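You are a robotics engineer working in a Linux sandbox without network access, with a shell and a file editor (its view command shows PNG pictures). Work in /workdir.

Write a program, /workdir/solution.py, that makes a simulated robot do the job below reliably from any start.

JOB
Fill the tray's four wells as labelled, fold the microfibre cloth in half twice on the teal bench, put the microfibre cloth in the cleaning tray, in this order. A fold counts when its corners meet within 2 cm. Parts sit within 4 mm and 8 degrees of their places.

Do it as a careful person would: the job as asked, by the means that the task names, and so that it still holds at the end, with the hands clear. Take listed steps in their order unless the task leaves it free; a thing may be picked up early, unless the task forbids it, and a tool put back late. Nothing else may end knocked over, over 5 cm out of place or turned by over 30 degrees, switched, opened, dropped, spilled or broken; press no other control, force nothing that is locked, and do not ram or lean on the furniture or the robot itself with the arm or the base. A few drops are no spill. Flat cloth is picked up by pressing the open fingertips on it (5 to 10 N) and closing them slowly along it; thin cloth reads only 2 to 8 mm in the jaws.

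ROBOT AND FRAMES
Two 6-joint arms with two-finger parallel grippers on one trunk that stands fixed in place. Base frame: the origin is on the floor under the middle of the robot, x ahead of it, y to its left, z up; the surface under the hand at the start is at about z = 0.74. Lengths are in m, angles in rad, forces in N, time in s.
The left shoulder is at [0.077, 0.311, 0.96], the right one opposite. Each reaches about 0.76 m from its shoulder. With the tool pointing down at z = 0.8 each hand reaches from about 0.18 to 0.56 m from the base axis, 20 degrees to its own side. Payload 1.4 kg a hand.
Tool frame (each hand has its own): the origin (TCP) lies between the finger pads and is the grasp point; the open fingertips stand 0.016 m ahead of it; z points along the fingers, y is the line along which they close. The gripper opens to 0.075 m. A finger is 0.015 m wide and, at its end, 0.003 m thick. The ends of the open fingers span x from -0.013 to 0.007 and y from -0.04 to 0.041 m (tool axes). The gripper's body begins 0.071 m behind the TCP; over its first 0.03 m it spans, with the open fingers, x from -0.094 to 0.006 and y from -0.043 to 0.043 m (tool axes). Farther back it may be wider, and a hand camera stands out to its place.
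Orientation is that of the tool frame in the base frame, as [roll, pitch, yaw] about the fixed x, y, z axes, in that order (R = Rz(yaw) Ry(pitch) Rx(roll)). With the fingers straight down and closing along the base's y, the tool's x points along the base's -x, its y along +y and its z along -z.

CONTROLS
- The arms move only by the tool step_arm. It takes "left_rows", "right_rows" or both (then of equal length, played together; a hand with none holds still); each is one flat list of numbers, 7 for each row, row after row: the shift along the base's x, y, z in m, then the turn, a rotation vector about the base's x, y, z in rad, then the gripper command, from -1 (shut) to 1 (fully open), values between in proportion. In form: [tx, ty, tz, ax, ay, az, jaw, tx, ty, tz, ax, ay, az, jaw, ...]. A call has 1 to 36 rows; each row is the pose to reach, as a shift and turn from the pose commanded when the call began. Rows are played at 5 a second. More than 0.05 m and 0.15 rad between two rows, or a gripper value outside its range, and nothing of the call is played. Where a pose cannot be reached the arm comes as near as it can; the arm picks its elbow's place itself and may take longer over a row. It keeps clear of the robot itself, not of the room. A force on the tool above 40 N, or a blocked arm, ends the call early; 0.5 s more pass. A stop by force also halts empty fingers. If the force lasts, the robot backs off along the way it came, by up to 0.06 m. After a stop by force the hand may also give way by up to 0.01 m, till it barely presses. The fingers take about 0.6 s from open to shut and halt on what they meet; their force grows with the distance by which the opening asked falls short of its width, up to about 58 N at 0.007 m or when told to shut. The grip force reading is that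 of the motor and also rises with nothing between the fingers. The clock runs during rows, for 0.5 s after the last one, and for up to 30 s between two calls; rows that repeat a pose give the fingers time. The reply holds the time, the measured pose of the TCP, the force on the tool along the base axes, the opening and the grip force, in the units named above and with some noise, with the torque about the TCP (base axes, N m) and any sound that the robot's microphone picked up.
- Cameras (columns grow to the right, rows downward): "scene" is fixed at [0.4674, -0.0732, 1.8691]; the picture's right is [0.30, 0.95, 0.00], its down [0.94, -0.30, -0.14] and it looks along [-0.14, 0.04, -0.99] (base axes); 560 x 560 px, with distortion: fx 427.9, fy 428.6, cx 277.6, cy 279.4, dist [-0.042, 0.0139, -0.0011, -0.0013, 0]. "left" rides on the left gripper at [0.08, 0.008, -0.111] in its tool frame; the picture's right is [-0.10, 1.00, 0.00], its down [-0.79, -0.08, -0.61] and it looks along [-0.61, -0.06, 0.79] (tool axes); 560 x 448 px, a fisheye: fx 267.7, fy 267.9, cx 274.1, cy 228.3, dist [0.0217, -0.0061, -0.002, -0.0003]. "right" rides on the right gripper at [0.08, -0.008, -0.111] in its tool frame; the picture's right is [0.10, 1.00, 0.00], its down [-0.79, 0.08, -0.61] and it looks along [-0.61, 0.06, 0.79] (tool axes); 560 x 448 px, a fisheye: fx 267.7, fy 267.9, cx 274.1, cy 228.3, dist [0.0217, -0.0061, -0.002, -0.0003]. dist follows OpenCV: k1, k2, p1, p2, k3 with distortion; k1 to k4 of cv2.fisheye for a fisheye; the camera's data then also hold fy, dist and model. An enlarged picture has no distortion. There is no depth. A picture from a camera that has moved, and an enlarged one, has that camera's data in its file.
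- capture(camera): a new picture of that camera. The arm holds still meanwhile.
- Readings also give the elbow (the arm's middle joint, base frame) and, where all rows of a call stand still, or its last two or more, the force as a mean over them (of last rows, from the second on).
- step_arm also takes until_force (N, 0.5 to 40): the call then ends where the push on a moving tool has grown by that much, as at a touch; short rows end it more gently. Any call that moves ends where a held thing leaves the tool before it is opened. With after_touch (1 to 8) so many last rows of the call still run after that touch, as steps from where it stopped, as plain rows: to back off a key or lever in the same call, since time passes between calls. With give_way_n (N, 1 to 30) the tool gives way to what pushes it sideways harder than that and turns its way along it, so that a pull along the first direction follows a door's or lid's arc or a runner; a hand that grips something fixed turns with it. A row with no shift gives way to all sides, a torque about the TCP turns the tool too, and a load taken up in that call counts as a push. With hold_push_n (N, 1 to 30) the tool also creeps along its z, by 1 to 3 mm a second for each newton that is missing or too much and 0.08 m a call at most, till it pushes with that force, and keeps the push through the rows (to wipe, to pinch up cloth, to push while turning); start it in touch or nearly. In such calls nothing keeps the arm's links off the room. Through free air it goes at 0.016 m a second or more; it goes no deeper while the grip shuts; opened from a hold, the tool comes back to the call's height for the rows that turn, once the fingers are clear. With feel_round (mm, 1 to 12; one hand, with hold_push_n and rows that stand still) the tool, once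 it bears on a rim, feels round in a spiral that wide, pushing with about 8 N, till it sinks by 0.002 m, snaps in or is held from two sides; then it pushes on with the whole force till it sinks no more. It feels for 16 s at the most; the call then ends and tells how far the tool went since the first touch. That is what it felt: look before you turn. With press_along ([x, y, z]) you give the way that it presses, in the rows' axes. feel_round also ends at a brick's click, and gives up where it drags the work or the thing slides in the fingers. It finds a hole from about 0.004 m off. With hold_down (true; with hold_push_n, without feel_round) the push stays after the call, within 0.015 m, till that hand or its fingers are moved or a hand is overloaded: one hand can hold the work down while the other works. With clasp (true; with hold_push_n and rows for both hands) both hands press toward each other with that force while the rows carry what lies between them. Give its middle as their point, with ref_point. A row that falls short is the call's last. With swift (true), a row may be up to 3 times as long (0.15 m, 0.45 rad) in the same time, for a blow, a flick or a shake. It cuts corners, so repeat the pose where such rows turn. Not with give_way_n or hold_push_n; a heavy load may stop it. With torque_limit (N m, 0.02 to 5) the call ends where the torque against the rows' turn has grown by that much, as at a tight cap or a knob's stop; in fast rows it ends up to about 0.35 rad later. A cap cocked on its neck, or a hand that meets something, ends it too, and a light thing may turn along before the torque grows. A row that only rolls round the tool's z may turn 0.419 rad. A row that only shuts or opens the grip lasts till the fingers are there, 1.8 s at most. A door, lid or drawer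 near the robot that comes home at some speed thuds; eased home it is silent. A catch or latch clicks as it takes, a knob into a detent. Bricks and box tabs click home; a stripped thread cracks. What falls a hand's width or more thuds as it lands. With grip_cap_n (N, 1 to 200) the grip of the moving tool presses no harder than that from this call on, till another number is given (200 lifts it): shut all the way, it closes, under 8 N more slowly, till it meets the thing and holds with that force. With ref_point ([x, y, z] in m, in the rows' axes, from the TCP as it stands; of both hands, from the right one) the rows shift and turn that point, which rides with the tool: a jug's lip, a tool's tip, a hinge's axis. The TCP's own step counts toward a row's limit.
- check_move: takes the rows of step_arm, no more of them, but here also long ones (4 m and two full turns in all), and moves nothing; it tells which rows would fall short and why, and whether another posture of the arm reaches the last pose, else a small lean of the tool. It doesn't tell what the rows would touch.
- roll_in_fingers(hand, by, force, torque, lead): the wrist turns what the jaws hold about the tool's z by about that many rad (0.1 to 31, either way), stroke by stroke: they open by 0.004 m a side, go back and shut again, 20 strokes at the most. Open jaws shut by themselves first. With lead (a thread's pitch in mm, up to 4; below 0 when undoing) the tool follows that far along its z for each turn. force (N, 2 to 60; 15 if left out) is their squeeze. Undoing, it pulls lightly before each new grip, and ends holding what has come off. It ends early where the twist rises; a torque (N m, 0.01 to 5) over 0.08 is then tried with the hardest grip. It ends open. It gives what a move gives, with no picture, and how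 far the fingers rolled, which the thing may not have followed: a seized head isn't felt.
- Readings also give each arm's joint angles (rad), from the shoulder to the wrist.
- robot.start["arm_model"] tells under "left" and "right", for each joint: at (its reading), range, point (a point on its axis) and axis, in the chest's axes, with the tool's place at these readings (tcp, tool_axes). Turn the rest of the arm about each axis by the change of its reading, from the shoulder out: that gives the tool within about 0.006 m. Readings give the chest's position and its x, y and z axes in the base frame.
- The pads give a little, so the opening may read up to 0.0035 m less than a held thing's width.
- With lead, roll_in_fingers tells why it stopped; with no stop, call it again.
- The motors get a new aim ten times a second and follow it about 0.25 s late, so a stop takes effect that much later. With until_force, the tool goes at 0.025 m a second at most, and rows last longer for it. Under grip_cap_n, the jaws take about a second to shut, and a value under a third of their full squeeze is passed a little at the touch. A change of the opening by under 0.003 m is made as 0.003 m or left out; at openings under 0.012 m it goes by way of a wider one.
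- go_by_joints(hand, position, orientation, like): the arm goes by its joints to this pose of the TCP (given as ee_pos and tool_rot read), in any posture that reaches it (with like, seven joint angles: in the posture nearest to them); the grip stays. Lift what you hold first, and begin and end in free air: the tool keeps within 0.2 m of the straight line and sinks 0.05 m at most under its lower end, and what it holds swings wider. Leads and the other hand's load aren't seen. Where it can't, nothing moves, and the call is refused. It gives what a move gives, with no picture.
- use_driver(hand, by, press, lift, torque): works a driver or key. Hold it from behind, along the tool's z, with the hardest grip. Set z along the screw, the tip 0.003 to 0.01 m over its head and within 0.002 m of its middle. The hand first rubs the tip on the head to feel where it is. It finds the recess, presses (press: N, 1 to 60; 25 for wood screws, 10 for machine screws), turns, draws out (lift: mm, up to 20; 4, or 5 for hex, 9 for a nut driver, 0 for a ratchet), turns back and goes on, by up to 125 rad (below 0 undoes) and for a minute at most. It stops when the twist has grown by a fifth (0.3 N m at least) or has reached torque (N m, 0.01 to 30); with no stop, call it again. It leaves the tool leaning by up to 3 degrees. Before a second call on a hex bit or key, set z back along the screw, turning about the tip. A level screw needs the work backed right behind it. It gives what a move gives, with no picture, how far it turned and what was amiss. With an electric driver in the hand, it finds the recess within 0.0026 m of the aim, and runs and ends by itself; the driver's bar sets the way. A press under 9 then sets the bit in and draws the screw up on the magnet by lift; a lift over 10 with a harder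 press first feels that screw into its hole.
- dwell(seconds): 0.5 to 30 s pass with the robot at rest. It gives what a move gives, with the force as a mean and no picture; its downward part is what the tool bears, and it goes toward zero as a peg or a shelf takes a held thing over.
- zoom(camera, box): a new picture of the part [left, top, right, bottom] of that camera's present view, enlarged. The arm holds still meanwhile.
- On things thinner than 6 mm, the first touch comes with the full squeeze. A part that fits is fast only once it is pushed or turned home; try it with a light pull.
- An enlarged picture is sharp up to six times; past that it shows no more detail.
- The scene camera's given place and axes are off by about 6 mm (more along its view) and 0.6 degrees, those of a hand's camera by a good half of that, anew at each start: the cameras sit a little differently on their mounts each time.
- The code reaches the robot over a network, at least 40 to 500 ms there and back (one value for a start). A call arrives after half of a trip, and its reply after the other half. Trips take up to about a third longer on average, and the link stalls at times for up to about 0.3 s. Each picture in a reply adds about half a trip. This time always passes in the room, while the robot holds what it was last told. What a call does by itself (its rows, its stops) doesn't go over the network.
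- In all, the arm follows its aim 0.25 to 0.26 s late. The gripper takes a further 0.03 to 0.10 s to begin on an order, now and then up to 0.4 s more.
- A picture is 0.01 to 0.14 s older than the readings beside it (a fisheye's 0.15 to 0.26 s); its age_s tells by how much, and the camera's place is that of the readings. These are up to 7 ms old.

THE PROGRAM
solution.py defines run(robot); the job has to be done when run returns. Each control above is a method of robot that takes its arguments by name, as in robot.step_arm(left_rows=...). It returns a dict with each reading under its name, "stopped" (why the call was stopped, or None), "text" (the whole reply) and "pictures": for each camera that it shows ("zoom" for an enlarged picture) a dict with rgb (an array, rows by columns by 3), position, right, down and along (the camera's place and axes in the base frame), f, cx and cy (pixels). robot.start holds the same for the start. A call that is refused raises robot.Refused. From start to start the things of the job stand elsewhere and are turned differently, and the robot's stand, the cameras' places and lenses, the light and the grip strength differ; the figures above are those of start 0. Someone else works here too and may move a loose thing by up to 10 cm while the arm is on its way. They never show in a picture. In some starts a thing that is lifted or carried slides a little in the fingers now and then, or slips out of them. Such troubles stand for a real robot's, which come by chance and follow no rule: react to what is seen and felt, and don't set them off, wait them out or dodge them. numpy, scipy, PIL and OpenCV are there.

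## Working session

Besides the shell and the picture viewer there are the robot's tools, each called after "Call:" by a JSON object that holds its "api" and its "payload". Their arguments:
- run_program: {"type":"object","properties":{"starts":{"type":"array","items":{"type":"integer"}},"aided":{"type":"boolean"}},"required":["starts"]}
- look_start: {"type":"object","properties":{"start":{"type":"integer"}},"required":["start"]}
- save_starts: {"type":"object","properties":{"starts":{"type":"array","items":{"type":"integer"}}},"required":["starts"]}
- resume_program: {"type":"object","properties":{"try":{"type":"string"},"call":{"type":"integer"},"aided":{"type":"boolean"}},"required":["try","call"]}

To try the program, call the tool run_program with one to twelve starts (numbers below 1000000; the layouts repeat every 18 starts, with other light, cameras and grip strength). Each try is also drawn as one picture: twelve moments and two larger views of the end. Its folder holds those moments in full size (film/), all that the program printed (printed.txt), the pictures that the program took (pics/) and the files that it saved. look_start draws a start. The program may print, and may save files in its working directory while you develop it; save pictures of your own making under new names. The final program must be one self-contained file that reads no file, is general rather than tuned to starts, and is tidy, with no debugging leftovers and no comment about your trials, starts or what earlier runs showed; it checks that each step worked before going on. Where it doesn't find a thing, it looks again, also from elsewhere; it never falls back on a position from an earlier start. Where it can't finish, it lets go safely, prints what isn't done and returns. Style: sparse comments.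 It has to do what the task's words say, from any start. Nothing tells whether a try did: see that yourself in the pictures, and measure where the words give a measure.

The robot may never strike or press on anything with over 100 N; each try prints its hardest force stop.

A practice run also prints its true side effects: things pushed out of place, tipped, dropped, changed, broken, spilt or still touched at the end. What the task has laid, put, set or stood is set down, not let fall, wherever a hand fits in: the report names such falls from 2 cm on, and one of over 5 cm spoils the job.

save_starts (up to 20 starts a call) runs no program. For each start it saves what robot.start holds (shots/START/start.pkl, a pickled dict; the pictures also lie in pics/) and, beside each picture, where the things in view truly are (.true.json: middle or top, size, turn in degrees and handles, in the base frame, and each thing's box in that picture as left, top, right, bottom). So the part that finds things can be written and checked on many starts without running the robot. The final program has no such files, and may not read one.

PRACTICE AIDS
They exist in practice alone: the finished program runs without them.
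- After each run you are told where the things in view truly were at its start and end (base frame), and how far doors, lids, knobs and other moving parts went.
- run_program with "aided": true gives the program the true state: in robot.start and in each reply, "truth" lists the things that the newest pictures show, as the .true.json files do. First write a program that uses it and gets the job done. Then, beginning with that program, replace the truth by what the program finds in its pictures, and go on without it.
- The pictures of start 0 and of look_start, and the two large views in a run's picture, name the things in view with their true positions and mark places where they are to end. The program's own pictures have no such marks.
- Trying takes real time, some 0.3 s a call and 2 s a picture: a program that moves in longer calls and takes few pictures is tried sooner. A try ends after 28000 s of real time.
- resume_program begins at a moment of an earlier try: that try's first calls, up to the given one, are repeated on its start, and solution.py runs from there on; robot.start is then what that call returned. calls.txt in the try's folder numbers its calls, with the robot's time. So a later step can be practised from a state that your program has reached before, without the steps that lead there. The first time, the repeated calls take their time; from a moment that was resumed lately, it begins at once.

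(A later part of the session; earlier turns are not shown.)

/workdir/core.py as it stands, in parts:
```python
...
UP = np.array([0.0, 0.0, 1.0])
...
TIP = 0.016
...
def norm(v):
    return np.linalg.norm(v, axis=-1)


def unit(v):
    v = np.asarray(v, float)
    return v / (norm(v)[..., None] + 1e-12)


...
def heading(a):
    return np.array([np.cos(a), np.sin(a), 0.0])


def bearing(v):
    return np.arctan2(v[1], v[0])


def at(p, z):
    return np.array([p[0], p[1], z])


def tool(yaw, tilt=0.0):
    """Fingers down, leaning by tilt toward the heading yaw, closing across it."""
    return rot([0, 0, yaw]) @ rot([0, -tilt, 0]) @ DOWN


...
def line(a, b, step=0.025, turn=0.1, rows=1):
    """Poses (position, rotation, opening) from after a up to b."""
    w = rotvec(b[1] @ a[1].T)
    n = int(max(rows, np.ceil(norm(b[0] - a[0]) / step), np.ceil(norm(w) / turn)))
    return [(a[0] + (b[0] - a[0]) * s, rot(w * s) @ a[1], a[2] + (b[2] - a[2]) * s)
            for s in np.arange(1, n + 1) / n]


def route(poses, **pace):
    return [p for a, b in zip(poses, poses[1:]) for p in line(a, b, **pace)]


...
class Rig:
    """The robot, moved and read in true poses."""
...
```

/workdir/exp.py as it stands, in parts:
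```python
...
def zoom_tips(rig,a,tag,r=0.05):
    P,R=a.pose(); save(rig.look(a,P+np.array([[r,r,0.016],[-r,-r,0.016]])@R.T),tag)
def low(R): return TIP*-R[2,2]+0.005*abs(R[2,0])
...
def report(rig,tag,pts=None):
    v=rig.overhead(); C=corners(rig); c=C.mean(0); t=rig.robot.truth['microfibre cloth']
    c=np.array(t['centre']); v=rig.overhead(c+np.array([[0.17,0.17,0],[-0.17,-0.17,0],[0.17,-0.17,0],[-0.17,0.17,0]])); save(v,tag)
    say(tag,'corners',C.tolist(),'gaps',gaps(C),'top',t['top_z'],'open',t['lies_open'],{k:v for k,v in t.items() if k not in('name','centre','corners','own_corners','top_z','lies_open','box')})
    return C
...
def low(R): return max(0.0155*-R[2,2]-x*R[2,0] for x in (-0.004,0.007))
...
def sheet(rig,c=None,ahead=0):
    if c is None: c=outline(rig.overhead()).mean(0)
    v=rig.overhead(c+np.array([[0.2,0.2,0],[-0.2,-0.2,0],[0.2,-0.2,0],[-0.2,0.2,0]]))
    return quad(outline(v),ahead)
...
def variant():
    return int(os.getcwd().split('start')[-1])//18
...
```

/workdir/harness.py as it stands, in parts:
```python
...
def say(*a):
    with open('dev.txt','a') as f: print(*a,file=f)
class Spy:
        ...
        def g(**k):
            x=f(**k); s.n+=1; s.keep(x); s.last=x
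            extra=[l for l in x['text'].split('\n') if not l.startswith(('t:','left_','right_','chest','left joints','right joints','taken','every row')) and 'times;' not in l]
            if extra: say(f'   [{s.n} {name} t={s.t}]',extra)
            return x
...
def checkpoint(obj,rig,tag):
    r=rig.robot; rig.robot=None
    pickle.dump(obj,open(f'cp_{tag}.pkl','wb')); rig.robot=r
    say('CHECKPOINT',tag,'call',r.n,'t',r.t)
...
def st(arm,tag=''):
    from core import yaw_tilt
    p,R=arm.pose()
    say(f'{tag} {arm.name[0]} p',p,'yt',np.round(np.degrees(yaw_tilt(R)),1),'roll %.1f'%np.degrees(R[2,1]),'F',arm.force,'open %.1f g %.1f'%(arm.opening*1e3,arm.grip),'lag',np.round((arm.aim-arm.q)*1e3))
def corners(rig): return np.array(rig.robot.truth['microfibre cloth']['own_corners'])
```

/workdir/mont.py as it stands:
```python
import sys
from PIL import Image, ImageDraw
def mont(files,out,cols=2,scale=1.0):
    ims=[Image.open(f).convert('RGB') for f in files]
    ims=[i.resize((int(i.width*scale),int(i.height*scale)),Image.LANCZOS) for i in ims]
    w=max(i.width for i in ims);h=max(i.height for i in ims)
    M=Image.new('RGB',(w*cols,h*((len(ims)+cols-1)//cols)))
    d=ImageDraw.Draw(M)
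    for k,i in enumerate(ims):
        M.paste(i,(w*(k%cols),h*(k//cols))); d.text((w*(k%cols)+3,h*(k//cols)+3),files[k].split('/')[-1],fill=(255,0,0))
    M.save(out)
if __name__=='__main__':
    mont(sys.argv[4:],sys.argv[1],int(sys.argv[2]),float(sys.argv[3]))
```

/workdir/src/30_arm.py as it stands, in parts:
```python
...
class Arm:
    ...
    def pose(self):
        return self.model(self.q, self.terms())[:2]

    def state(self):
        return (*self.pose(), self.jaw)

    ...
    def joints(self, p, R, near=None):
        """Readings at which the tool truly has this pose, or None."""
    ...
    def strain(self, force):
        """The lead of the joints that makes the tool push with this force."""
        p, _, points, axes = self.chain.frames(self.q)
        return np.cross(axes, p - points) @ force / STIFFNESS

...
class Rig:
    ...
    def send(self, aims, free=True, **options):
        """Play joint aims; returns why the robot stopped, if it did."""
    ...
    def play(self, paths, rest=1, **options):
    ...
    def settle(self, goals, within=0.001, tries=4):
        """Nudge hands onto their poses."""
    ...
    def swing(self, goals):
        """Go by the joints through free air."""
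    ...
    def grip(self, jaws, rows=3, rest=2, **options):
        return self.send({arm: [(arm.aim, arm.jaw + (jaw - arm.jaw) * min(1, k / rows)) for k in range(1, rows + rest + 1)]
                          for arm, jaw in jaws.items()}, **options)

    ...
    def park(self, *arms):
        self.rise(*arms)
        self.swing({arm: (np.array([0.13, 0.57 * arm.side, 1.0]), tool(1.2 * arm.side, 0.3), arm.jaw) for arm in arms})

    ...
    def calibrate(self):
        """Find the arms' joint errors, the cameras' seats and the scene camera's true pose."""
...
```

Call:
{"api": "run_program", "payload": {"starts": [19,37,55,73,91,109], "aided": true}}

```text
start 19: the program crashed; ended at 89 s after 54 calls; force stops 0; side effects: ct cloth is still touched; picture: runs/019_start19/film.png
truly, at the start (base frame, m): air blower middle [0.397, 0.367, 0.792], turned -165.0 degrees; screen cleaner middle [0.509, 0.387, 0.794], turned -177.0 degrees; dust brush middle [0.598, 0.407, 0.781], turned 33.0 degrees; swab tube middle [0.481, 0.241, 0.779], turned -53.0 degrees; microfibre cloth middle [0.521, 0.056, 0.742], its own corners [[0.339, 0.185, 0.741], [0.389, -0.124, 0.741], [0.703, -0.069, 0.741], [0.652, 0.231, 0.741]], 99% lying open; teal bench top [0.598, -0.275, 0.74], turned -90.0 degrees; tray top [0.413, -0.265, 0.744], turned -90.0 degrees; cleaning tray middle [0.45, -0.265, 0.754], turned -90.0 degrees
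truly, at the end (base frame, m): air blower middle [0.397, 0.367, 0.792], turned -165.0 degrees; screen cleaner middle [0.509, 0.387, 0.794], turned -177.0 degrees; dust brush middle [0.598, 0.407, 0.781], turned 33.0 degrees; swab tube middle [0.481, 0.241, 0.779], turned -53.0 degrees; microfibre cloth middle [0.45, 0.042, 0.742], its own corners [[0.485, 0.202, 0.763], [0.497, -0.107, 0.753], [0.552, -0.102, 0.741], [0.502, 0.209, 0.741]], 51% lying open; teal bench top [0.598, -0.275, 0.74], turned -90.0 degrees; tray top [0.413, -0.265, 0.744], turned -90.0 degrees; cleaning tray middle [0.45, -0.265, 0.754], turned -90.0 degrees; green pad middle [0.523, -0.5, 0.744], turned 0.0 degrees
Traceback (most recent call last):
  File "solution.py", line 22, in run
    go([(0.03,0.775),(0.05,0.78),(0.05,0.82)],0.008,0.02)
    ~~^^^^^^^^^^^^^^^^^^^^^^^^^^^^^^^^^^^^^^^^^^^^^^^^^^^
  File "solution.py", line 15, in go
    return rig.play({a:route([a.state()]+[(at(m+x*ex+a.side*d/2*ey,z),G[a][2],jaw) for x,z in pts],step=step) for a in G},**k)
           ~~~~~~~~^^^^^^^^^^^^^^^^^^^^^^^^^^^^^^^^^^^^^^^^^^^^^^^^^^^^^^^^^^^^^^^^^^^^^^^^^^^^^^^^^^^^^^^^^^^^^^^^^^^^^^^^^^^
  File "/workdir/core.py", line 540, in play
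    aims[arm] = arm.aims(path[:-1] + ease if far else path)
                ~~~~~~~~^^^^^^^^^^^^^^^^^^^^^^^^^^^^^^^^^^^
  File "/workdir/core.py", line 433, in aims
    raise OutOfReach(f'the {self.name} hand cannot reach {np.round(p, 2)}')
core.OutOfReach: the right hand cannot reach [ 0.54 -0.05  0.78]

start 37: the program crashed; ended at 93 s after 55 calls; force stops 0; side effects: ct cloth is still touched; picture: runs/019_start37/film.png
truly, at the start (base frame, m): air blower middle [0.397, 0.367, 0.792], turned -165.0 degrees; screen cleaner middle [0.509, 0.387, 0.794], turned -177.0 degrees; dust brush middle [0.598, 0.407, 0.781], turned 33.0 degrees; swab tube middle [0.481, 0.241, 0.779], turned -53.0 degrees; microfibre cloth middle [0.521, 0.056, 0.742], its own corners [[0.339, 0.185, 0.741], [0.389, -0.124, 0.741], [0.703, -0.069, 0.741], [0.652, 0.231, 0.741]], 99% lying open; teal bench top [0.598, -0.275, 0.74], turned -90.0 degrees; tray top [0.413, -0.265, 0.744], turned -90.0 degrees; cleaning tray middle [0.45, -0.265, 0.754], turned -90.0 degrees
truly, at the end (base frame, m): air blower middle [0.397, 0.367, 0.792], turned -165.0 degrees; screen cleaner middle [0.509, 0.387, 0.794], turned -177.0 degrees; dust brush middle [0.598, 0.407, 0.781], turned 33.0 degrees; swab tube middle [0.481, 0.241, 0.779], turned -53.0 degrees; microfibre cloth middle [0.449, 0.046, 0.742], its own corners [[0.497, 0.208, 0.756], [0.485, -0.101, 0.749], [0.55, -0.099, 0.741], [0.498, 0.213, 0.741]], 51% lying open; teal bench top [0.598, -0.275, 0.74], turned -90.0 degrees; tray top [0.413, -0.265, 0.744], turned -90.0 degrees; cleaning tray middle [0.45, -0.265, 0.754], turned -90.0 degrees
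Traceback (most recent call last):
  File "solution.py", line 22, in run
    go([(0.03,0.775),(0.05,0.78),(0.05,0.82)],0.008,0.02)
    ~~^^^^^^^^^^^^^^^^^^^^^^^^^^^^^^^^^^^^^^^^^^^^^^^^^^^
  File "solution.py", line 15, in go
    return rig.play({a:route([a.state()]+[(at(m+x*ex+a.side*d/2*ey,z),G[a][2],jaw) for x,z in pts],step=step) for a in G},**k)
           ~~~~~~~~^^^^^^^^^^^^^^^^^^^^^^^^^^^^^^^^^^^^^^^^^^^^^^^^^^^^^^^^^^^^^^^^^^^^^^^^^^^^^^^^^^^^^^^^^^^^^^^^^^^^^^^^^^^
  File "/workdir/core.py", line 540, in play
    aims[arm] = arm.aims(path[:-1] + ease if far else path)
                ~~~~~~~~^^^^^^^^^^^^^^^^^^^^^^^^^^^^^^^^^^^
  File "/workdir/core.py", line 433, in aims
    raise OutOfReach(f'the {self.name} hand cannot reach {np.round(p, 2)}')
core.OutOfReach: the right hand cannot reach [ 0.53 -0.01  0.78]

start 55: the program crashed; ended at 79 s after 55 calls; force stops 0; side effects: none; picture: runs/019_start55/film.png
truly, at the start (base frame, m): air blower middle [0.397, 0.367, 0.792], turned -165.0 degrees; screen cleaner middle [0.509, 0.387, 0.794], turned -177.0 degrees; dust brush middle [0.598, 0.407, 0.781], turned 33.0 degrees; swab tube middle [0.481, 0.241, 0.779], turned -53.0 degrees; microfibre cloth middle [0.521, 0.056, 0.742], its own corners [[0.339, 0.185, 0.741], [0.389, -0.124, 0.741], [0.703, -0.069, 0.741], [0.652, 0.231, 0.741]], 99% lying open; teal bench top [0.598, -0.275, 0.74], turned -90.0 degrees; tray top [0.413, -0.265, 0.744], turned -90.0 degrees; cleaning tray middle [0.45, -0.265, 0.754], turned -90.0 degrees
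truly, at the end (base frame, m): air blower middle [0.397, 0.367, 0.792], turned -165.0 degrees; screen cleaner middle [0.509, 0.387, 0.794], turned -177.0 degrees; dust brush middle [0.598, 0.407, 0.781], turned 33.0 degrees; swab tube middle [0.481, 0.241, 0.779], turned -53.0 degrees; microfibre cloth middle [0.446, 0.038, 0.742], its own corners [[0.445, 0.197, 0.753], [0.486, -0.115, 0.748], [0.547, -0.107, 0.741], [0.501, 0.205, 0.741]], 52% lying open; teal bench top [0.598, -0.275, 0.74], turned -90.0 degrees; tray top [0.413, -0.265, 0.744], turned -90.0 degrees; cleaning tray middle [0.45, -0.265, 0.754], turned -90.0 degrees; green pad middle [0.523, -0.5, 0.744], turned 0.0 degrees
Traceback (most recent call last):
  File "solution.py", line 27, in run
    go([(0.01,0.795),(0.05,0.78),(0.06,0.82)],0.008,0.02)
    ~~^^^^^^^^^^^^^^^^^^^^^^^^^^^^^^^^^^^^^^^^^^^^^^^^^^^
  File "solution.py", line 15, in go
    return rig.play({a:route([a.state()]+[(at(m+x*ex+a.side*d/2*ey,z),G[a][2],jaw) for x,z in pts],step=step) for a in G},**k)
           ~~~~~~~~^^^^^^^^^^^^^^^^^^^^^^^^^^^^^^^^^^^^^^^^^^^^^^^^^^^^^^^^^^^^^^^^^^^^^^^^^^^^^^^^^^^^^^^^^^^^^^^^^^^^^^^^^^^
  File "/workdir/core.py", line 540, in play
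    aims[arm] = arm.aims(path[:-1] + ease if far else path)
                ~~~~~~~~^^^^^^^^^^^^^^^^^^^^^^^^^^^^^^^^^^^
  File "/workdir/core.py", line 433, in aims
    raise OutOfReach(f'the {self.name} hand cannot reach {np.round(p, 2)}')
core.OutOfReach: the right hand cannot reach [ 0.54 -0.05  0.78]

start 73: the program crashed; ended at 92 s after 57 calls; force stops 0; side effects: ct cloth is still touched; picture: runs/019_start73/film.png
truly, at the start (base frame, m): air blower middle [0.397, 0.367, 0.792], turned -165.0 degrees; screen cleaner middle [0.509, 0.387, 0.794], turned -177.0 degrees; dust brush middle [0.598, 0.407, 0.781], turned 33.0 degrees; swab tube middle [0.481, 0.241, 0.779], turned -53.0 degrees; microfibre cloth middle [0.521, 0.056, 0.742], its own corners [[0.339, 0.185, 0.741], [0.389, -0.124, 0.741], [0.703, -0.069, 0.741], [0.652, 0.231, 0.741]], 99% lying open; teal bench top [0.598, -0.275, 0.74], turned -90.0 degrees; tray top [0.413, -0.265, 0.744], turned -90.0 degrees; cleaning tray middle [0.45, -0.265, 0.754], turned -90.0 degrees
truly, at the end (base frame, m): air blower middle [0.397, 0.367, 0.792], turned -165.0 degrees; screen cleaner middle [0.509, 0.387, 0.794], turned -177.0 degrees; dust brush middle [0.598, 0.407, 0.781], turned 33.0 degrees; swab tube middle [0.481, 0.241, 0.779], turned -53.0 degrees; microfibre cloth middle [0.452, 0.053, 0.744], its own corners [[0.453, 0.207, 0.769], [0.543, -0.08, 0.765], [0.556, -0.087, 0.741], [0.487, 0.221, 0.741]], 50% lying open; teal bench top [0.598, -0.275, 0.74], turned -90.0 degrees; tray top [0.413, -0.265, 0.744], turned -90.0 degrees; cleaning tray middle [0.45, -0.265, 0.754], turned -90.0 degrees
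Traceback (most recent call last):
  File "solution.py", line 22, in run
    go([(0.03,0.775),(0.05,0.78),(0.05,0.82)],0.008,0.02)
    ~~^^^^^^^^^^^^^^^^^^^^^^^^^^^^^^^^^^^^^^^^^^^^^^^^^^^
  File "solution.py", line 15, in go
    return rig.play({a:route([a.state()]+[(at(m+x*ex+a.side*d/2*ey,z),G[a][2],jaw) for x,z in pts],step=step) for a in G},**k)
           ~~~~~~~~^^^^^^^^^^^^^^^^^^^^^^^^^^^^^^^^^^^^^^^^^^^^^^^^^^^^^^^^^^^^^^^^^^^^^^^^^^^^^^^^^^^^^^^^^^^^^^^^^^^^^^^^^^^
  File "/workdir/core.py", line 540, in play
    aims[arm] = arm.aims(path[:-1] + ease if far else path)
                ~~~~~~~~^^^^^^^^^^^^^^^^^^^^^^^^^^^^^^^^^^^
  File "/workdir/core.py", line 433, in aims
    raise OutOfReach(f'the {self.name} hand cannot reach {np.round(p, 2)}')
core.OutOfReach: the right hand cannot reach [ 0.53 -0.03  0.77]

start 91: the program crashed; ended at 77 s after 55 calls; force stops 0; side effects: none; picture: runs/019_start91/film.png
truly, at the start (base frame, m): air blower middle [0.397, 0.367, 0.792], turned -165.0 degrees; screen cleaner middle [0.509, 0.387, 0.794], turned -177.0 degrees; dust brush middle [0.598, 0.407, 0.781], turned 33.0 degrees; swab tube middle [0.481, 0.241, 0.779], turned -53.0 degrees; microfibre cloth middle [0.521, 0.056, 0.742], its own corners [[0.339, 0.185, 0.741], [0.389, -0.124, 0.741], [0.703, -0.069, 0.741], [0.652, 0.231, 0.741]], 99% lying open; teal bench top [0.598, -0.275, 0.74], turned -90.0 degrees; tray top [0.413, -0.265, 0.744], turned -90.0 degrees; cleaning tray middle [0.45, -0.265, 0.754], turned -90.0 degrees
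truly, at the end (base frame, m): air blower middle [0.397, 0.367, 0.792], turned -165.0 degrees; screen cleaner middle [0.509, 0.387, 0.794], turned -177.0 degrees; dust brush middle [0.598, 0.407, 0.781], turned 33.0 degrees; swab tube middle [0.481, 0.241, 0.779], turned -53.0 degrees; microfibre cloth middle [0.449, 0.041, 0.743], its own corners [[0.458, 0.195, 0.767], [0.488, -0.106, 0.757], [0.557, -0.103, 0.741], [0.507, 0.209, 0.741]], 52% lying open; teal bench top [0.598, -0.275, 0.74], turned -90.0 degrees; tray top [0.413, -0.265, 0.744], turned -90.0 degrees; cleaning tray middle [0.45, -0.265, 0.754], turned -90.0 degrees; green pad middle [0.523, -0.5, 0.744], turned 0.0 degrees
Traceback (most recent call last):
  File "solution.py", line 22, in run
    go([(0.03,0.775),(0.05,0.78),(0.05,0.82)],0.008,0.02)
    ~~^^^^^^^^^^^^^^^^^^^^^^^^^^^^^^^^^^^^^^^^^^^^^^^^^^^
  File "solution.py", line 15, in go
    return rig.play({a:route([a.state()]+[(at(m+x*ex+a.side*d/2*ey,z),G[a][2],jaw) for x,z in pts],step=step) for a in G},**k)
           ~~~~~~~~^^^^^^^^^^^^^^^^^^^^^^^^^^^^^^^^^^^^^^^^^^^^^^^^^^^^^^^^^^^^^^^^^^^^^^^^^^^^^^^^^^^^^^^^^^^^^^^^^^^^^^^^^^^
  File "/workdir/core.py", line 540, in play
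    aims[arm] = arm.aims(path[:-1] + ease if far else path)
                ~~~~~~~~^^^^^^^^^^^^^^^^^^^^^^^^^^^^^^^^^^^
  File "/workdir/core.py", line 433, in aims
    raise OutOfReach(f'the {self.name} hand cannot reach {np.round(p, 2)}')
core.OutOfReach: the right hand cannot reach [ 0.54 -0.05  0.78]

start 109: the program crashed; ended at 78 s after 54 calls; force stops 0; side effects: none; picture: runs/019_start109/film.png
truly, at the start (base frame, m): air blower middle [0.397, 0.367, 0.792], turned -165.0 degrees; screen cleaner middle [0.509, 0.387, 0.794], turned -177.0 degrees; dust brush middle [0.598, 0.407, 0.781], turned 33.0 degrees; swab tube middle [0.481, 0.241, 0.779], turned -53.0 degrees; microfibre cloth middle [0.521, 0.056, 0.742], its own corners [[0.339, 0.185, 0.741], [0.389, -0.124, 0.741], [0.703, -0.069, 0.741], [0.652, 0.231, 0.741]], 99% lying open; teal bench top [0.598, -0.275, 0.74], turned -90.0 degrees; tray top [0.413, -0.265, 0.744], turned -90.0 degrees; cleaning tray middle [0.45, -0.265, 0.754], turned -90.0 degrees
truly, at the end (base frame, m): air blower middle [0.397, 0.367, 0.792], turned -165.0 degrees; screen cleaner middle [0.509, 0.387, 0.794], turned -177.0 degrees; dust brush middle [0.598, 0.407, 0.781], turned 33.0 degrees; swab tube middle [0.481, 0.241, 0.779], turned -53.0 degrees; microfibre cloth middle [0.448, 0.037, 0.745], its own corners [[0.421, 0.153, 0.743], [0.531, -0.078, 0.747], [0.542, -0.11, 0.741], [0.499, 0.202, 0.741]], 48% lying open; teal bench top [0.598, -0.275, 0.74], turned -90.0 degrees; tray top [0.413, -0.265, 0.744], turned -90.0 degrees; cleaning tray middle [0.45, -0.265, 0.754], turned -90.0 degrees
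Traceback (most recent call last):
  File "solution.py", line 27, in run
    go([(0.01,0.795),(0.05,0.78),(0.06,0.82)],0.008,0.02)
    ~~^^^^^^^^^^^^^^^^^^^^^^^^^^^^^^^^^^^^^^^^^^^^^^^^^^^
  File "solution.py", line 15, in go
    return rig.play({a:route([a.state()]+[(at(m+x*ex+a.side*d/2*ey,z),G[a][2],jaw) for x,z in pts],step=step) for a in G},**k)
           ~~~~~~~~^^^^^^^^^^^^^^^^^^^^^^^^^^^^^^^^^^^^^^^^^^^^^^^^^^^^^^^^^^^^^^^^^^^^^^^^^^^^^^^^^^^^^^^^^^^^^^^^^^^^^^^^^^^
  File "/workdir/core.py", line 540, in play
    aims[arm] = arm.aims(path[:-1] + ease if far else path)
                ~~~~~~~~^^^^^^^^^^^^^^^^^^^^^^^^^^^^^^^^^^^
  File "/workdir/core.py", line 433, in aims
    raise OutOfReach(f'the {self.name} hand cannot reach {np.round(p, 2)}')
core.OutOfReach: the right hand cannot reach [ 0.54 -0.02  0.78]
```

```bash
cd /workdir/runs && for s in 19 37 55 73 91 109; do grep -E "^(variant|close|a2|a3)" 019_start$s/dev.txt | sed -E 's/ F \[.*\] open/ open/; s/lag.*//; s/gaps.*//' | cut -c1-170; done; python - <<'EOF'
import sys; sys.path.insert(0,'/workdir')
from mont import mont
mont([f'019_start{s}/{n}.png' for n in ('sl1','sr1','ll','lr') for s in (19,37,55,73,91,109)],'/workdir/tmp/a.png',6,0.42)
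EOF
```

```text
variant 0.06 0 0.042
close l p [0.3666 0.1299 0.7572] yt [-81.8  10.9] roll 3.4 open 5.3 g 8.2 
close r p [ 0.4044 -0.0664  0.7583] yt [98.8 12.5] roll -3.2 open 4.9 g 8.3 
a2 corners [[0.266, 0.165, 0.879], [0.3, -0.127, 0.867], [0.552, -0.102, 0.741], [0.502, 0.209, 0.741]] 
a3 corners [[0.459, 0.195, 0.767], [0.5, -0.099, 0.764], [0.552, -0.102, 0.741], [0.502, 0.209, 0.741]] 
variant 0.095 0 0.042
close l p [0.3705 0.0975 0.7578] yt [-80.8  20.8] roll 2.7 open 2.2 g 52.9 
close r p [ 0.3954 -0.0305  0.7593] yt [99.4 21.1] roll -3.0 open 4.8 g 5.8 
a2 corners [[0.231, 0.155, 0.858], [0.281, -0.074, 0.815], [0.55, -0.099, 0.741], [0.497, 0.213, 0.741]] 
a3 corners [[0.452, 0.201, 0.768], [0.47, -0.081, 0.743], [0.55, -0.099, 0.741], [0.498, 0.213, 0.741]] 
variant 0.06 1 0.042
close l p [0.3673 0.1295 0.7576] yt [-80.6  11.6] roll 2.9 open 2.2 g 52.9 
close r p [ 0.3986 -0.0642  0.7584] yt [99.7 11. ] roll -3.3 open 2.2 g 53.2 
a2 corners [[0.257, 0.161, 0.876], [0.291, -0.125, 0.869], [0.547, -0.107, 0.741], [0.501, 0.205, 0.741]] 
a3 corners [[0.427, 0.186, 0.805], [0.46, -0.104, 0.805], [0.547, -0.107, 0.741], [0.501, 0.205, 0.741]] 
variant 0.06 0 0.034
close l p [0.3634 0.1265 0.7569] yt [-81.6  12.2] roll 3.4 open 6.1 g 7.7 
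close r p [ 0.3948 -0.0663  0.7582] yt [98.4 12.2] roll -2.8 open 5.1 g 8.2 
a2 corners [[0.247, 0.148, 0.877], [0.313, -0.132, 0.873], [0.557, -0.087, 0.741], [0.487, 0.221, 0.741]] 
a3 corners [[0.46, 0.197, 0.787], [0.534, -0.083, 0.771], [0.556, -0.087, 0.741], [0.487, 0.221, 0.741]] 
variant 0.06 0 0.06
close l p [0.3754 0.1344 0.7569] yt [-79.4  11.1] roll 1.9 open 8.4 g 17.6 
close r p [ 0.407  -0.0627  0.7581] yt [98.4 12.2] roll -1.7 open 6.9 g 7.5 
a2 corners [[0.258, 0.153, 0.859], [0.299, -0.122, 0.869], [0.557, -0.103, 0.741], [0.508, 0.209, 0.741]] 
a3 corners [[0.441, 0.186, 0.749], [0.484, -0.098, 0.763], [0.558, -0.103, 0.741], [0.507, 0.209, 0.741]] 
variant 0.095 1 0.034
close l p [0.3688 0.0983 0.7578] yt [-81.3  21.9] roll 2.8 open 2.6 g 18.2 
close r p [ 0.3893 -0.0299  0.759 ] yt [98.7 20.7] roll -3.5 open 2.3 g 17.3 
a2 corners [[0.231, 0.103, 0.831], [0.277, -0.09, 0.83], [0.541, -0.11, 0.741], [0.499, 0.202, 0.741]] 
a3 corners [[0.418, 0.113, 0.759], [0.474, -0.097, 0.784], [0.542, -0.11, 0.741], [0.499, 0.202, 0.741]] 
```

View /workdir/tmp/a.png

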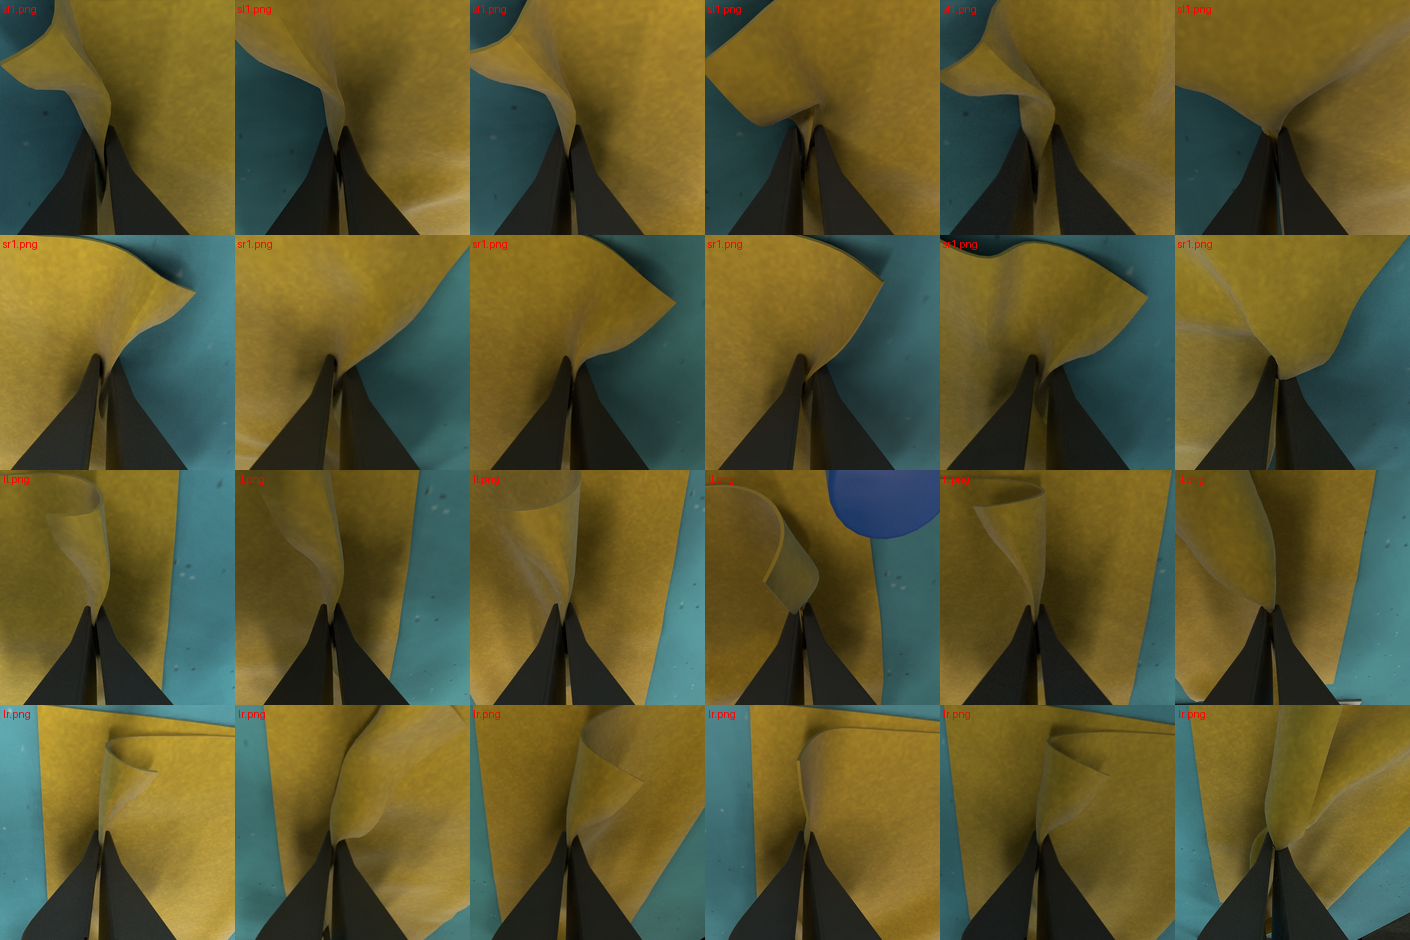

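```bash
cd /workdir && cat >> exp.py <<'EOF'
def guarded(f):
    def run(robot):
        try: f(robot)
        except Exception: say(traceback.format_exc()[-700:])
    return run
def pinch2(rig,goals,w,force=7,rows=10,top=0.7413,tag='p',pics=True):
    plan={a:(p-at(R[:,2],0)*TIP,R) for a,(p,R) in goals.items()}
    z=lambda R,h: top+low(R)+h
    rig.play({a:line(a.state(),(at(p,z(R,0.025)),R,w)) for a,(p,R) in plan.items()})
    rig.play({a:line(a.state(),(at(p,z(R,0.006)),R,w),0.008) for a,(p,R) in plan.items()})
    rig.settle({a:(at(p,z(R,0.005)),R) for a,(p,R) in plan.items()},0.0012,3)
    rig.send({a:[(a.aim+(a.joints(at(a.pose()[0],z(R,0)),a.pose()[1],a.q)-a.q+a.strain(-force*UP))*k/4,w) for k in (1,2,3,4,4)] for a,(p,R) in plan.items()},free=False)
    for a,(p,R) in plan.items():
        say('   off',a.name,np.round((a.pose()[0]-p)@R[:,1]*1e3,1)); st(a,'press')
    base={a:a.aim.copy() for a in plan}
    s=rig.send({a:[(base[a],w*(1-k/rows)) for k in list(range(1,rows+1))+[rows]*3] for a in plan},free=False)
    for _ in range(3):
        if not s: break
        s=rig.send({a:[(base[a],a.opening)]*2+[(base[a],a.opening/2)]+[(base[a],0)]*4 for a in plan},free=False)
    for a in plan:
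        st(a,'shut')
        if pics: zoom_tips(rig,a,tag+a.name[0],0.04)
def mism(C,ey): return np.round([(C[0]-C[1])@ey*1e3,(C[3]-C[2])@ey*1e3,(C[0]-C[1])@np.cross(ey,UP)*1e3,(C[3]-C[2])@np.cross(ey,UP)*1e3])
EOF
cat > solution.py <<'EOF'
import sys; sys.path.insert(0,'/workdir')
from exp import *
@guarded
def run(robot):
    rig=Rig(Spy(robot)); rig.calibrate(); rig.park(*rig.arms)
    w,way={1:(0.035,1),2:(0.05,1),3:(0.065,1),4:(0.035,-1)}[variant()]
    say('variant',w,way)
    L,Rr=rig.arms
    nl,nr,fr,fl=sheet(rig); C=corners(rig)
    m0,m1=(nl+nr)/2,(fl+fr)/2; ex=unit(m1-m0); ey=np.cross(UP,ex); yaw=bearing(ex)
    say('seen-true',np.round((np.array([nl,nr,fr,fl])-C)@ey*1e3,1))
    T={Rr:0.5,L:0.72}
    G={Rr:(m0+0.035*ex,tool(yaw,T[Rr])),L:(m1-0.045*ex,tool(yaw,T[L]))}
    rig.swing({a:(at(g[0],0.89),g[1],w) for a,g in G.items()})
    pinch2(rig,G,w); C=report(rig,'a1')
    for a,(i,j) in ((Rr,(0,1)),(L,(3,2))): say('halves',a.name,np.round([(C[i]-a.pose()[0])@ey*1e3,(a.pose()[0]-C[j])@ey*1e3]))
    d=norm(L.pose()[0]-Rr.pose()[0]); m=(L.pose()[0]+Rr.pose()[0])/2
    def go(pts,step=0.015,jaw=0,**k):
        return rig.play({a:route([a.state()]+[(at(c+a.side*d/2*heading(t),z),tool(t,T[a]),jaw) for c,t,z in pts],step=step) for a in G},**k)
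    c=lambda s: np.array([0.47,0.05+way*s,0])
    go([(m,yaw,0.80),(m*0.5+c(-0.08)*0.5,yaw/2,0.87),(c(-0.10),0,0.925)]); C=report(rig,'a2')
    go([(c(-0.09),0,0.90),(c(-0.02),0,0.85),(c(0.07),0,0.77)],0.012); C=report(rig,'a3'); say('laid',mism(C,heading(np.pi/2)))
    for a in G: zoom_tips(rig,a,'l'+a.name[0],0.07)
    rig.grip({a:0.02 for a in G})
    go([(c(0.10),0,0.772),(c(0.105),0,0.82)],0.008,0.02)
    rig.park(*G); C=report(rig,'a4'); say('end',mism(C,heading(np.pi/2)))
    checkpoint(rig,rig,'f1')
EOF
```

```text
(no output)
```

Call:
{"api": "run_program", "payload": {"starts": [19,37,55,73], "aided": true}}

```text
start 19: the program ran to its end; ended at 71 s after 46 calls; force stops 0; side effects: ct cloth is still touched; picture: runs/020_start19/film.png
truly, at the start (base frame, m): air blower middle [0.397, 0.367, 0.792], turned -165.0 degrees; screen cleaner middle [0.509, 0.387, 0.794], turned -177.0 degrees; dust brush middle [0.598, 0.407, 0.781], turned 33.0 degrees; swab tube middle [0.481, 0.241, 0.779], turned -53.0 degrees; microfibre cloth middle [0.521, 0.056, 0.742], its own corners [[0.339, 0.185, 0.741], [0.389, -0.124, 0.741], [0.703, -0.069, 0.741], [0.652, 0.231, 0.741]], 99% lying open; teal bench top [0.598, -0.275, 0.74], turned -90.0 degrees; tray top [0.413, -0.265, 0.744], turned -90.0 degrees; cleaning tray middle [0.45, -0.265, 0.754], turned -90.0 degrees
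truly, at the end (base frame, m): air blower middle [0.397, 0.367, 0.792], turned -165.0 degrees; screen cleaner middle [0.509, 0.387, 0.794], turned -177.0 degrees; dust brush middle [0.598, 0.407, 0.781], turned 33.0 degrees; swab tube middle [0.481, 0.241, 0.779], turned -53.0 degrees; microfibre cloth middle [0.521, 0.06, 0.742], its own corners [[0.346, 0.189, 0.741], [0.387, -0.109, 0.741], [0.701, -0.053, 0.741], [0.659, 0.216, 0.741]], 92% lying open; teal bench top [0.598, -0.275, 0.74], turned -90.0 degrees; tray top [0.413, -0.265, 0.744], turned -90.0 degrees; cleaning tray middle [0.45, -0.265, 0.754], turned -90.0 degrees

start 37: the program ran to its end; ended at 77 s after 48 calls; force stops 0; side effects: ct cloth is still touched; picture: runs/020_start37/film.png
truly, at the start (base frame, m): air blower middle [0.397, 0.367, 0.792], turned -165.0 degrees; screen cleaner middle [0.509, 0.387, 0.794], turned -177.0 degrees; dust brush middle [0.598, 0.407, 0.781], turned 33.0 degrees; swab tube middle [0.481, 0.241, 0.779], turned -53.0 degrees; microfibre cloth middle [0.521, 0.056, 0.742], its own corners [[0.339, 0.185, 0.741], [0.389, -0.124, 0.741], [0.703, -0.069, 0.741], [0.652, 0.231, 0.741]], 99% lying open; teal bench top [0.598, -0.275, 0.74], turned -90.0 degrees; tray top [0.413, -0.265, 0.744], turned -90.0 degrees; cleaning tray middle [0.45, -0.265, 0.754], turned -90.0 degrees
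truly, at the end (base frame, m): air blower middle [0.397, 0.367, 0.792], turned -165.0 degrees; screen cleaner middle [0.509, 0.387, 0.794], turned -177.0 degrees; dust brush middle [0.598, 0.407, 0.781], turned 33.0 degrees; swab tube middle [0.481, 0.241, 0.779], turned -53.0 degrees; microfibre cloth middle [0.517, 0.061, 0.743], its own corners [[0.341, 0.182, 0.741], [0.379, -0.099, 0.741], [0.695, -0.053, 0.741], [0.656, 0.218, 0.741]], 89% lying open; teal bench top [0.598, -0.275, 0.74], turned -90.0 degrees; tray top [0.413, -0.265, 0.744], turned -90.0 degrees; cleaning tray middle [0.45, -0.265, 0.754], turned -90.0 degrees

start 55: the program ran to its end; ended at 69 s after 46 calls; force stops 0; side effects: ct cloth is still touched; picture: runs/020_start55/film.png
truly, at the start (base frame, m): air blower middle [0.397, 0.367, 0.792], turned -165.0 degrees; screen cleaner middle [0.509, 0.387, 0.794], turned -177.0 degrees; dust brush middle [0.598, 0.407, 0.781], turned 33.0 degrees; swab tube middle [0.481, 0.241, 0.779], turned -53.0 degrees; microfibre cloth middle [0.521, 0.056, 0.742], its own corners [[0.339, 0.185, 0.741], [0.389, -0.124, 0.741], [0.703, -0.069, 0.741], [0.652, 0.231, 0.741]], 99% lying open; teal bench top [0.598, -0.275, 0.74], turned -90.0 degrees; tray top [0.413, -0.265, 0.744], turned -90.0 degrees; cleaning tray middle [0.45, -0.265, 0.754], turned -90.0 degrees
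truly, at the end (base frame, m): air blower middle [0.397, 0.367, 0.792], turned -165.0 degrees; screen cleaner middle [0.509, 0.387, 0.794], turned -177.0 degrees; dust brush middle [0.598, 0.407, 0.781], turned 33.0 degrees; swab tube middle [0.481, 0.241, 0.779], turned -53.0 degrees; microfibre cloth middle [0.518, 0.061, 0.743], its own corners [[0.348, 0.169, 0.741], [0.373, -0.082, 0.741], [0.688, -0.043, 0.741], [0.664, 0.2, 0.741]], 80% lying open; teal bench top [0.598, -0.275, 0.74], turned -90.0 degrees; tray top [0.413, -0.265, 0.744], turned -90.0 degrees; cleaning tray middle [0.45, -0.265, 0.754], turned -90.0 degrees

start 73: the program ran to its end; ended at 77 s after 47 calls; force stops 0; side effects: ct cloth is still touched; picture: runs/020_start73/film.png
truly, at the start (base frame, m): air blower middle [0.397, 0.367, 0.792], turned -165.0 degrees; screen cleaner middle [0.509, 0.387, 0.794], turned -177.0 degrees; dust brush middle [0.598, 0.407, 0.781], turned 33.0 degrees; swab tube middle [0.481, 0.241, 0.779], turned -53.0 degrees; microfibre cloth middle [0.521, 0.056, 0.742], its own corners [[0.339, 0.185, 0.741], [0.389, -0.124, 0.741], [0.703, -0.069, 0.741], [0.652, 0.231, 0.741]], 99% lying open; teal bench top [0.598, -0.275, 0.74], turned -90.0 degrees; tray top [0.413, -0.265, 0.744], turned -90.0 degrees; cleaning tray middle [0.45, -0.265, 0.754], turned -90.0 degrees
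truly, at the end (base frame, m): air blower middle [0.397, 0.367, 0.792], turned -165.0 degrees; screen cleaner middle [0.509, 0.387, 0.794], turned -177.0 degrees; dust brush middle [0.598, 0.407, 0.781], turned 33.0 degrees; swab tube middle [0.481, 0.241, 0.779], turned -53.0 degrees; microfibre cloth middle [0.516, 0.051, 0.743], its own corners [[0.333, 0.139, 0.741], [0.388, -0.118, 0.741], [0.699, -0.052, 0.741], [0.639, 0.222, 0.741]], 88% lying open; teal bench top [0.598, -0.275, 0.74], turned -90.0 degrees; tray top [0.413, -0.265, 0.744], turned -90.0 degrees; cleaning tray middle [0.45, -0.265, 0.754], turned -90.0 degrees
```

```bash
cd /workdir/runs && for s in 19 37 55 73; do grep -vE "^a1|  File|    [a-z~^]" 020_start$s/dev.txt | sed -E 's/lag.*//; s/gaps.*//' | cut -c1-150; done; python - <<'EOF'
import sys; sys.path.insert(0,'/workdir')
from mont import mont
mont([f'020_start{s}/{n}.png' for n in ('pl','pr','a1') for s in (19,37,55,73)],'/workdir/tmp/a.png',4,0.5)
EOF
```

```text
variant 0.035 1
seen-true [-0.8  0.2 -0.4 -0.6]
   [35 step_arm t=50.0] ['right hand out of reach, approached as far as the arm can: row 30 (row 30: the arm would meet the other arm; short by 0.011 
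   [36 step_arm t=51.4] ['left hand out of reach, approached as far as the arm can: row 3 (row 3: the arm would meet the other arm; short by 0.027 m a
   off right 0.7
press r p [0.3925 0.0355 0.7605] yt [ 8.8 29. ] roll 0.3 F [1.2 3.1 6.4] open 35.0 g 0.3 
   off left -0.1
press l p [0.6198 0.0711 0.7568] yt [ 9.2 40.7] roll 0.1 F [ 6.1 -4.   5.1] open 35.0 g 0.5 
shut r p [0.392  0.0356 0.7607] yt [ 9.4 28.6] roll 0.4 F [1.8 3.6 6.3] open 2.4 g 13.9 
shut l p [0.6181 0.0694 0.7566] yt [ 8.8 40.4] roll 0.0 F [ 5.5 -2.3  5.2] open 1.8 g 38.5 
halves right [159. 142.]
halves left [138. 134.]
^^^^^^^^^^^^^^^^^^^^^^^^^^^^^^^^^^^^^^
core.OutOfReach: the left hand cannot reach [ 0.59 -0.03  0.91]

variant 0.05 1
seen-true [-0.6  0.8  0.1  0.2]
   [36 step_arm t=56.3] ['right hand out of reach, approached as far as the arm can: row 31 (row 31: the arm would meet the other arm; short by 0.024 
   [37 step_arm t=57.7] ['left hand out of reach, approached as far as the arm can: row 3 (row 3: the arm would meet the other arm; short by 0.027 m a
   off right 2.7
press r p [0.3899 0.0375 0.7616] yt [ 9.4 28.3] roll 0.3 F [-1.2 -0.5  4.1] open 50.0 g 0.0 
   off left 0.9
press l p [0.6205 0.0728 0.756 ] yt [ 9.6 41. ] roll 0.1 F [ 5.6 -3.2  4.8] open 50.0 g 0.7 
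   [43 step_arm t=71.8] ['stopped in row 9 (right hand): the held thing left the tool; the commanded pose is now the measured one']
shut r p [0.3899 0.0338 0.7622] yt [ 9.9 26.7] roll 0.7 F [ 0.5 -0.3  1.8] open 2.0 g 53.3 
shut l p [0.6145 0.0751 0.7564] yt [ 8.5 39.4] roll 0.8 F [ 3.3 -0.7  4.8] open 1.9 g 53.3 
halves right [154. 129.]
halves left [134. 139.]
^^^^^^^^^^^^^^^^^^^^^^^^^^^^^^^^^^^^^^
core.OutOfReach: the left hand cannot reach [ 0.59 -0.03  0.91]

variant 0.065 1
seen-true [-0.7 -0.1 -0.8 -0.3]
   [34 step_arm t=50.6] ['right hand out of reach, approached as far as the arm can: row 31 (row 31: the arm would meet the other arm; short by 0.026 
   [35 step_arm t=52.2] ['left hand out of reach, approached as far as the arm can: row 3 (row 3: the arm would meet the other arm; short by 0.022 m a
   [36 step_arm t=53.1] ['left hand out of reach, approached as far as the arm can: row 1 (row 1: the arm would meet the other arm; short by 0.012 m a
   off right 3.6
press r p [0.3939 0.0385 0.7611] yt [ 8.6 29.8] roll 0.6 F [2.8 2.7 4.8] open 65.0 g 0.1 
   off left -1.4
press l p [0.6233 0.0703 0.7565] yt [ 9.1 41.7] roll -0.1 F [ 4.1 -3.3  5.2] open 65.0 g 0.0 
   [41 step_arm t=64.2] ['stopped in row 9 (right hand): the held thing left the tool; the commanded pose is now the measured one']
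shut r p [0.3906 0.0326 0.7615] yt [ 9.9 27.7] roll 1.1 F [2.9 3.1 2.8] open 2.5 g 52.9 
shut l p [0.6186 0.072  0.7568] yt [ 8.  40.1] roll -0.0 F [ 4.6 -1.8  5.4] open 2.5 g 52.6 
halves right [141. 109.]
halves left [119. 125.]
^^^^^^^^^^^^^^^^^^^^^^^^^^^^^^^^^^^^^^
core.OutOfReach: the left hand cannot reach [ 0.59 -0.03  0.91]

variant 0.035 -1
seen-true [-0.3 -0.1 -0.4  0.1]
   [35 step_arm t=53.0] ['right hand out of reach, approached as far as the arm can: row 30 (row 30: the arm would meet the other arm; short by 0.016 
   [36 step_arm t=54.5] ['left hand out of reach, approached as far as the arm can: row 3 (row 3: the arm would meet the other arm; short by 0.026 m a
   off right 0.5
press r p [0.3922 0.0353 0.7605] yt [ 9.2 28.6] roll 0.3 F [-1.2 -1.3  4.3] open 35.0 g 0.1 
   off left 1.5
press l p [0.6173 0.0726 0.7573] yt [ 8.7 39.7] roll 0.3 F [-1.8  1.6  3. ] open 35.0 g 0.6 
   [42 step_arm t=67.8] ['stopped in row 5 (right hand): the held thing left the tool; the commanded pose is now the measured one']
shut r p [0.3923 0.0287 0.7618] yt [ 9.1 27. ] roll -0.1 F [1.9 2.3 0.4] open 1.7 g 19.1 
shut l p [0.6133 0.0722 0.7576] yt [ 7.7 38. ] roll 0.4 F [-1.8  1.   4.3] open 2.0 g 17.9 
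halves right [118. 144.]
halves left [144. 136.]
^^^^^^^^^^^^^^^^^^^^^^^^^^^^^^^^^^^^^^^^
core.OutOfReach: the right hand cannot reach [0.36 0.15 0.92]
```

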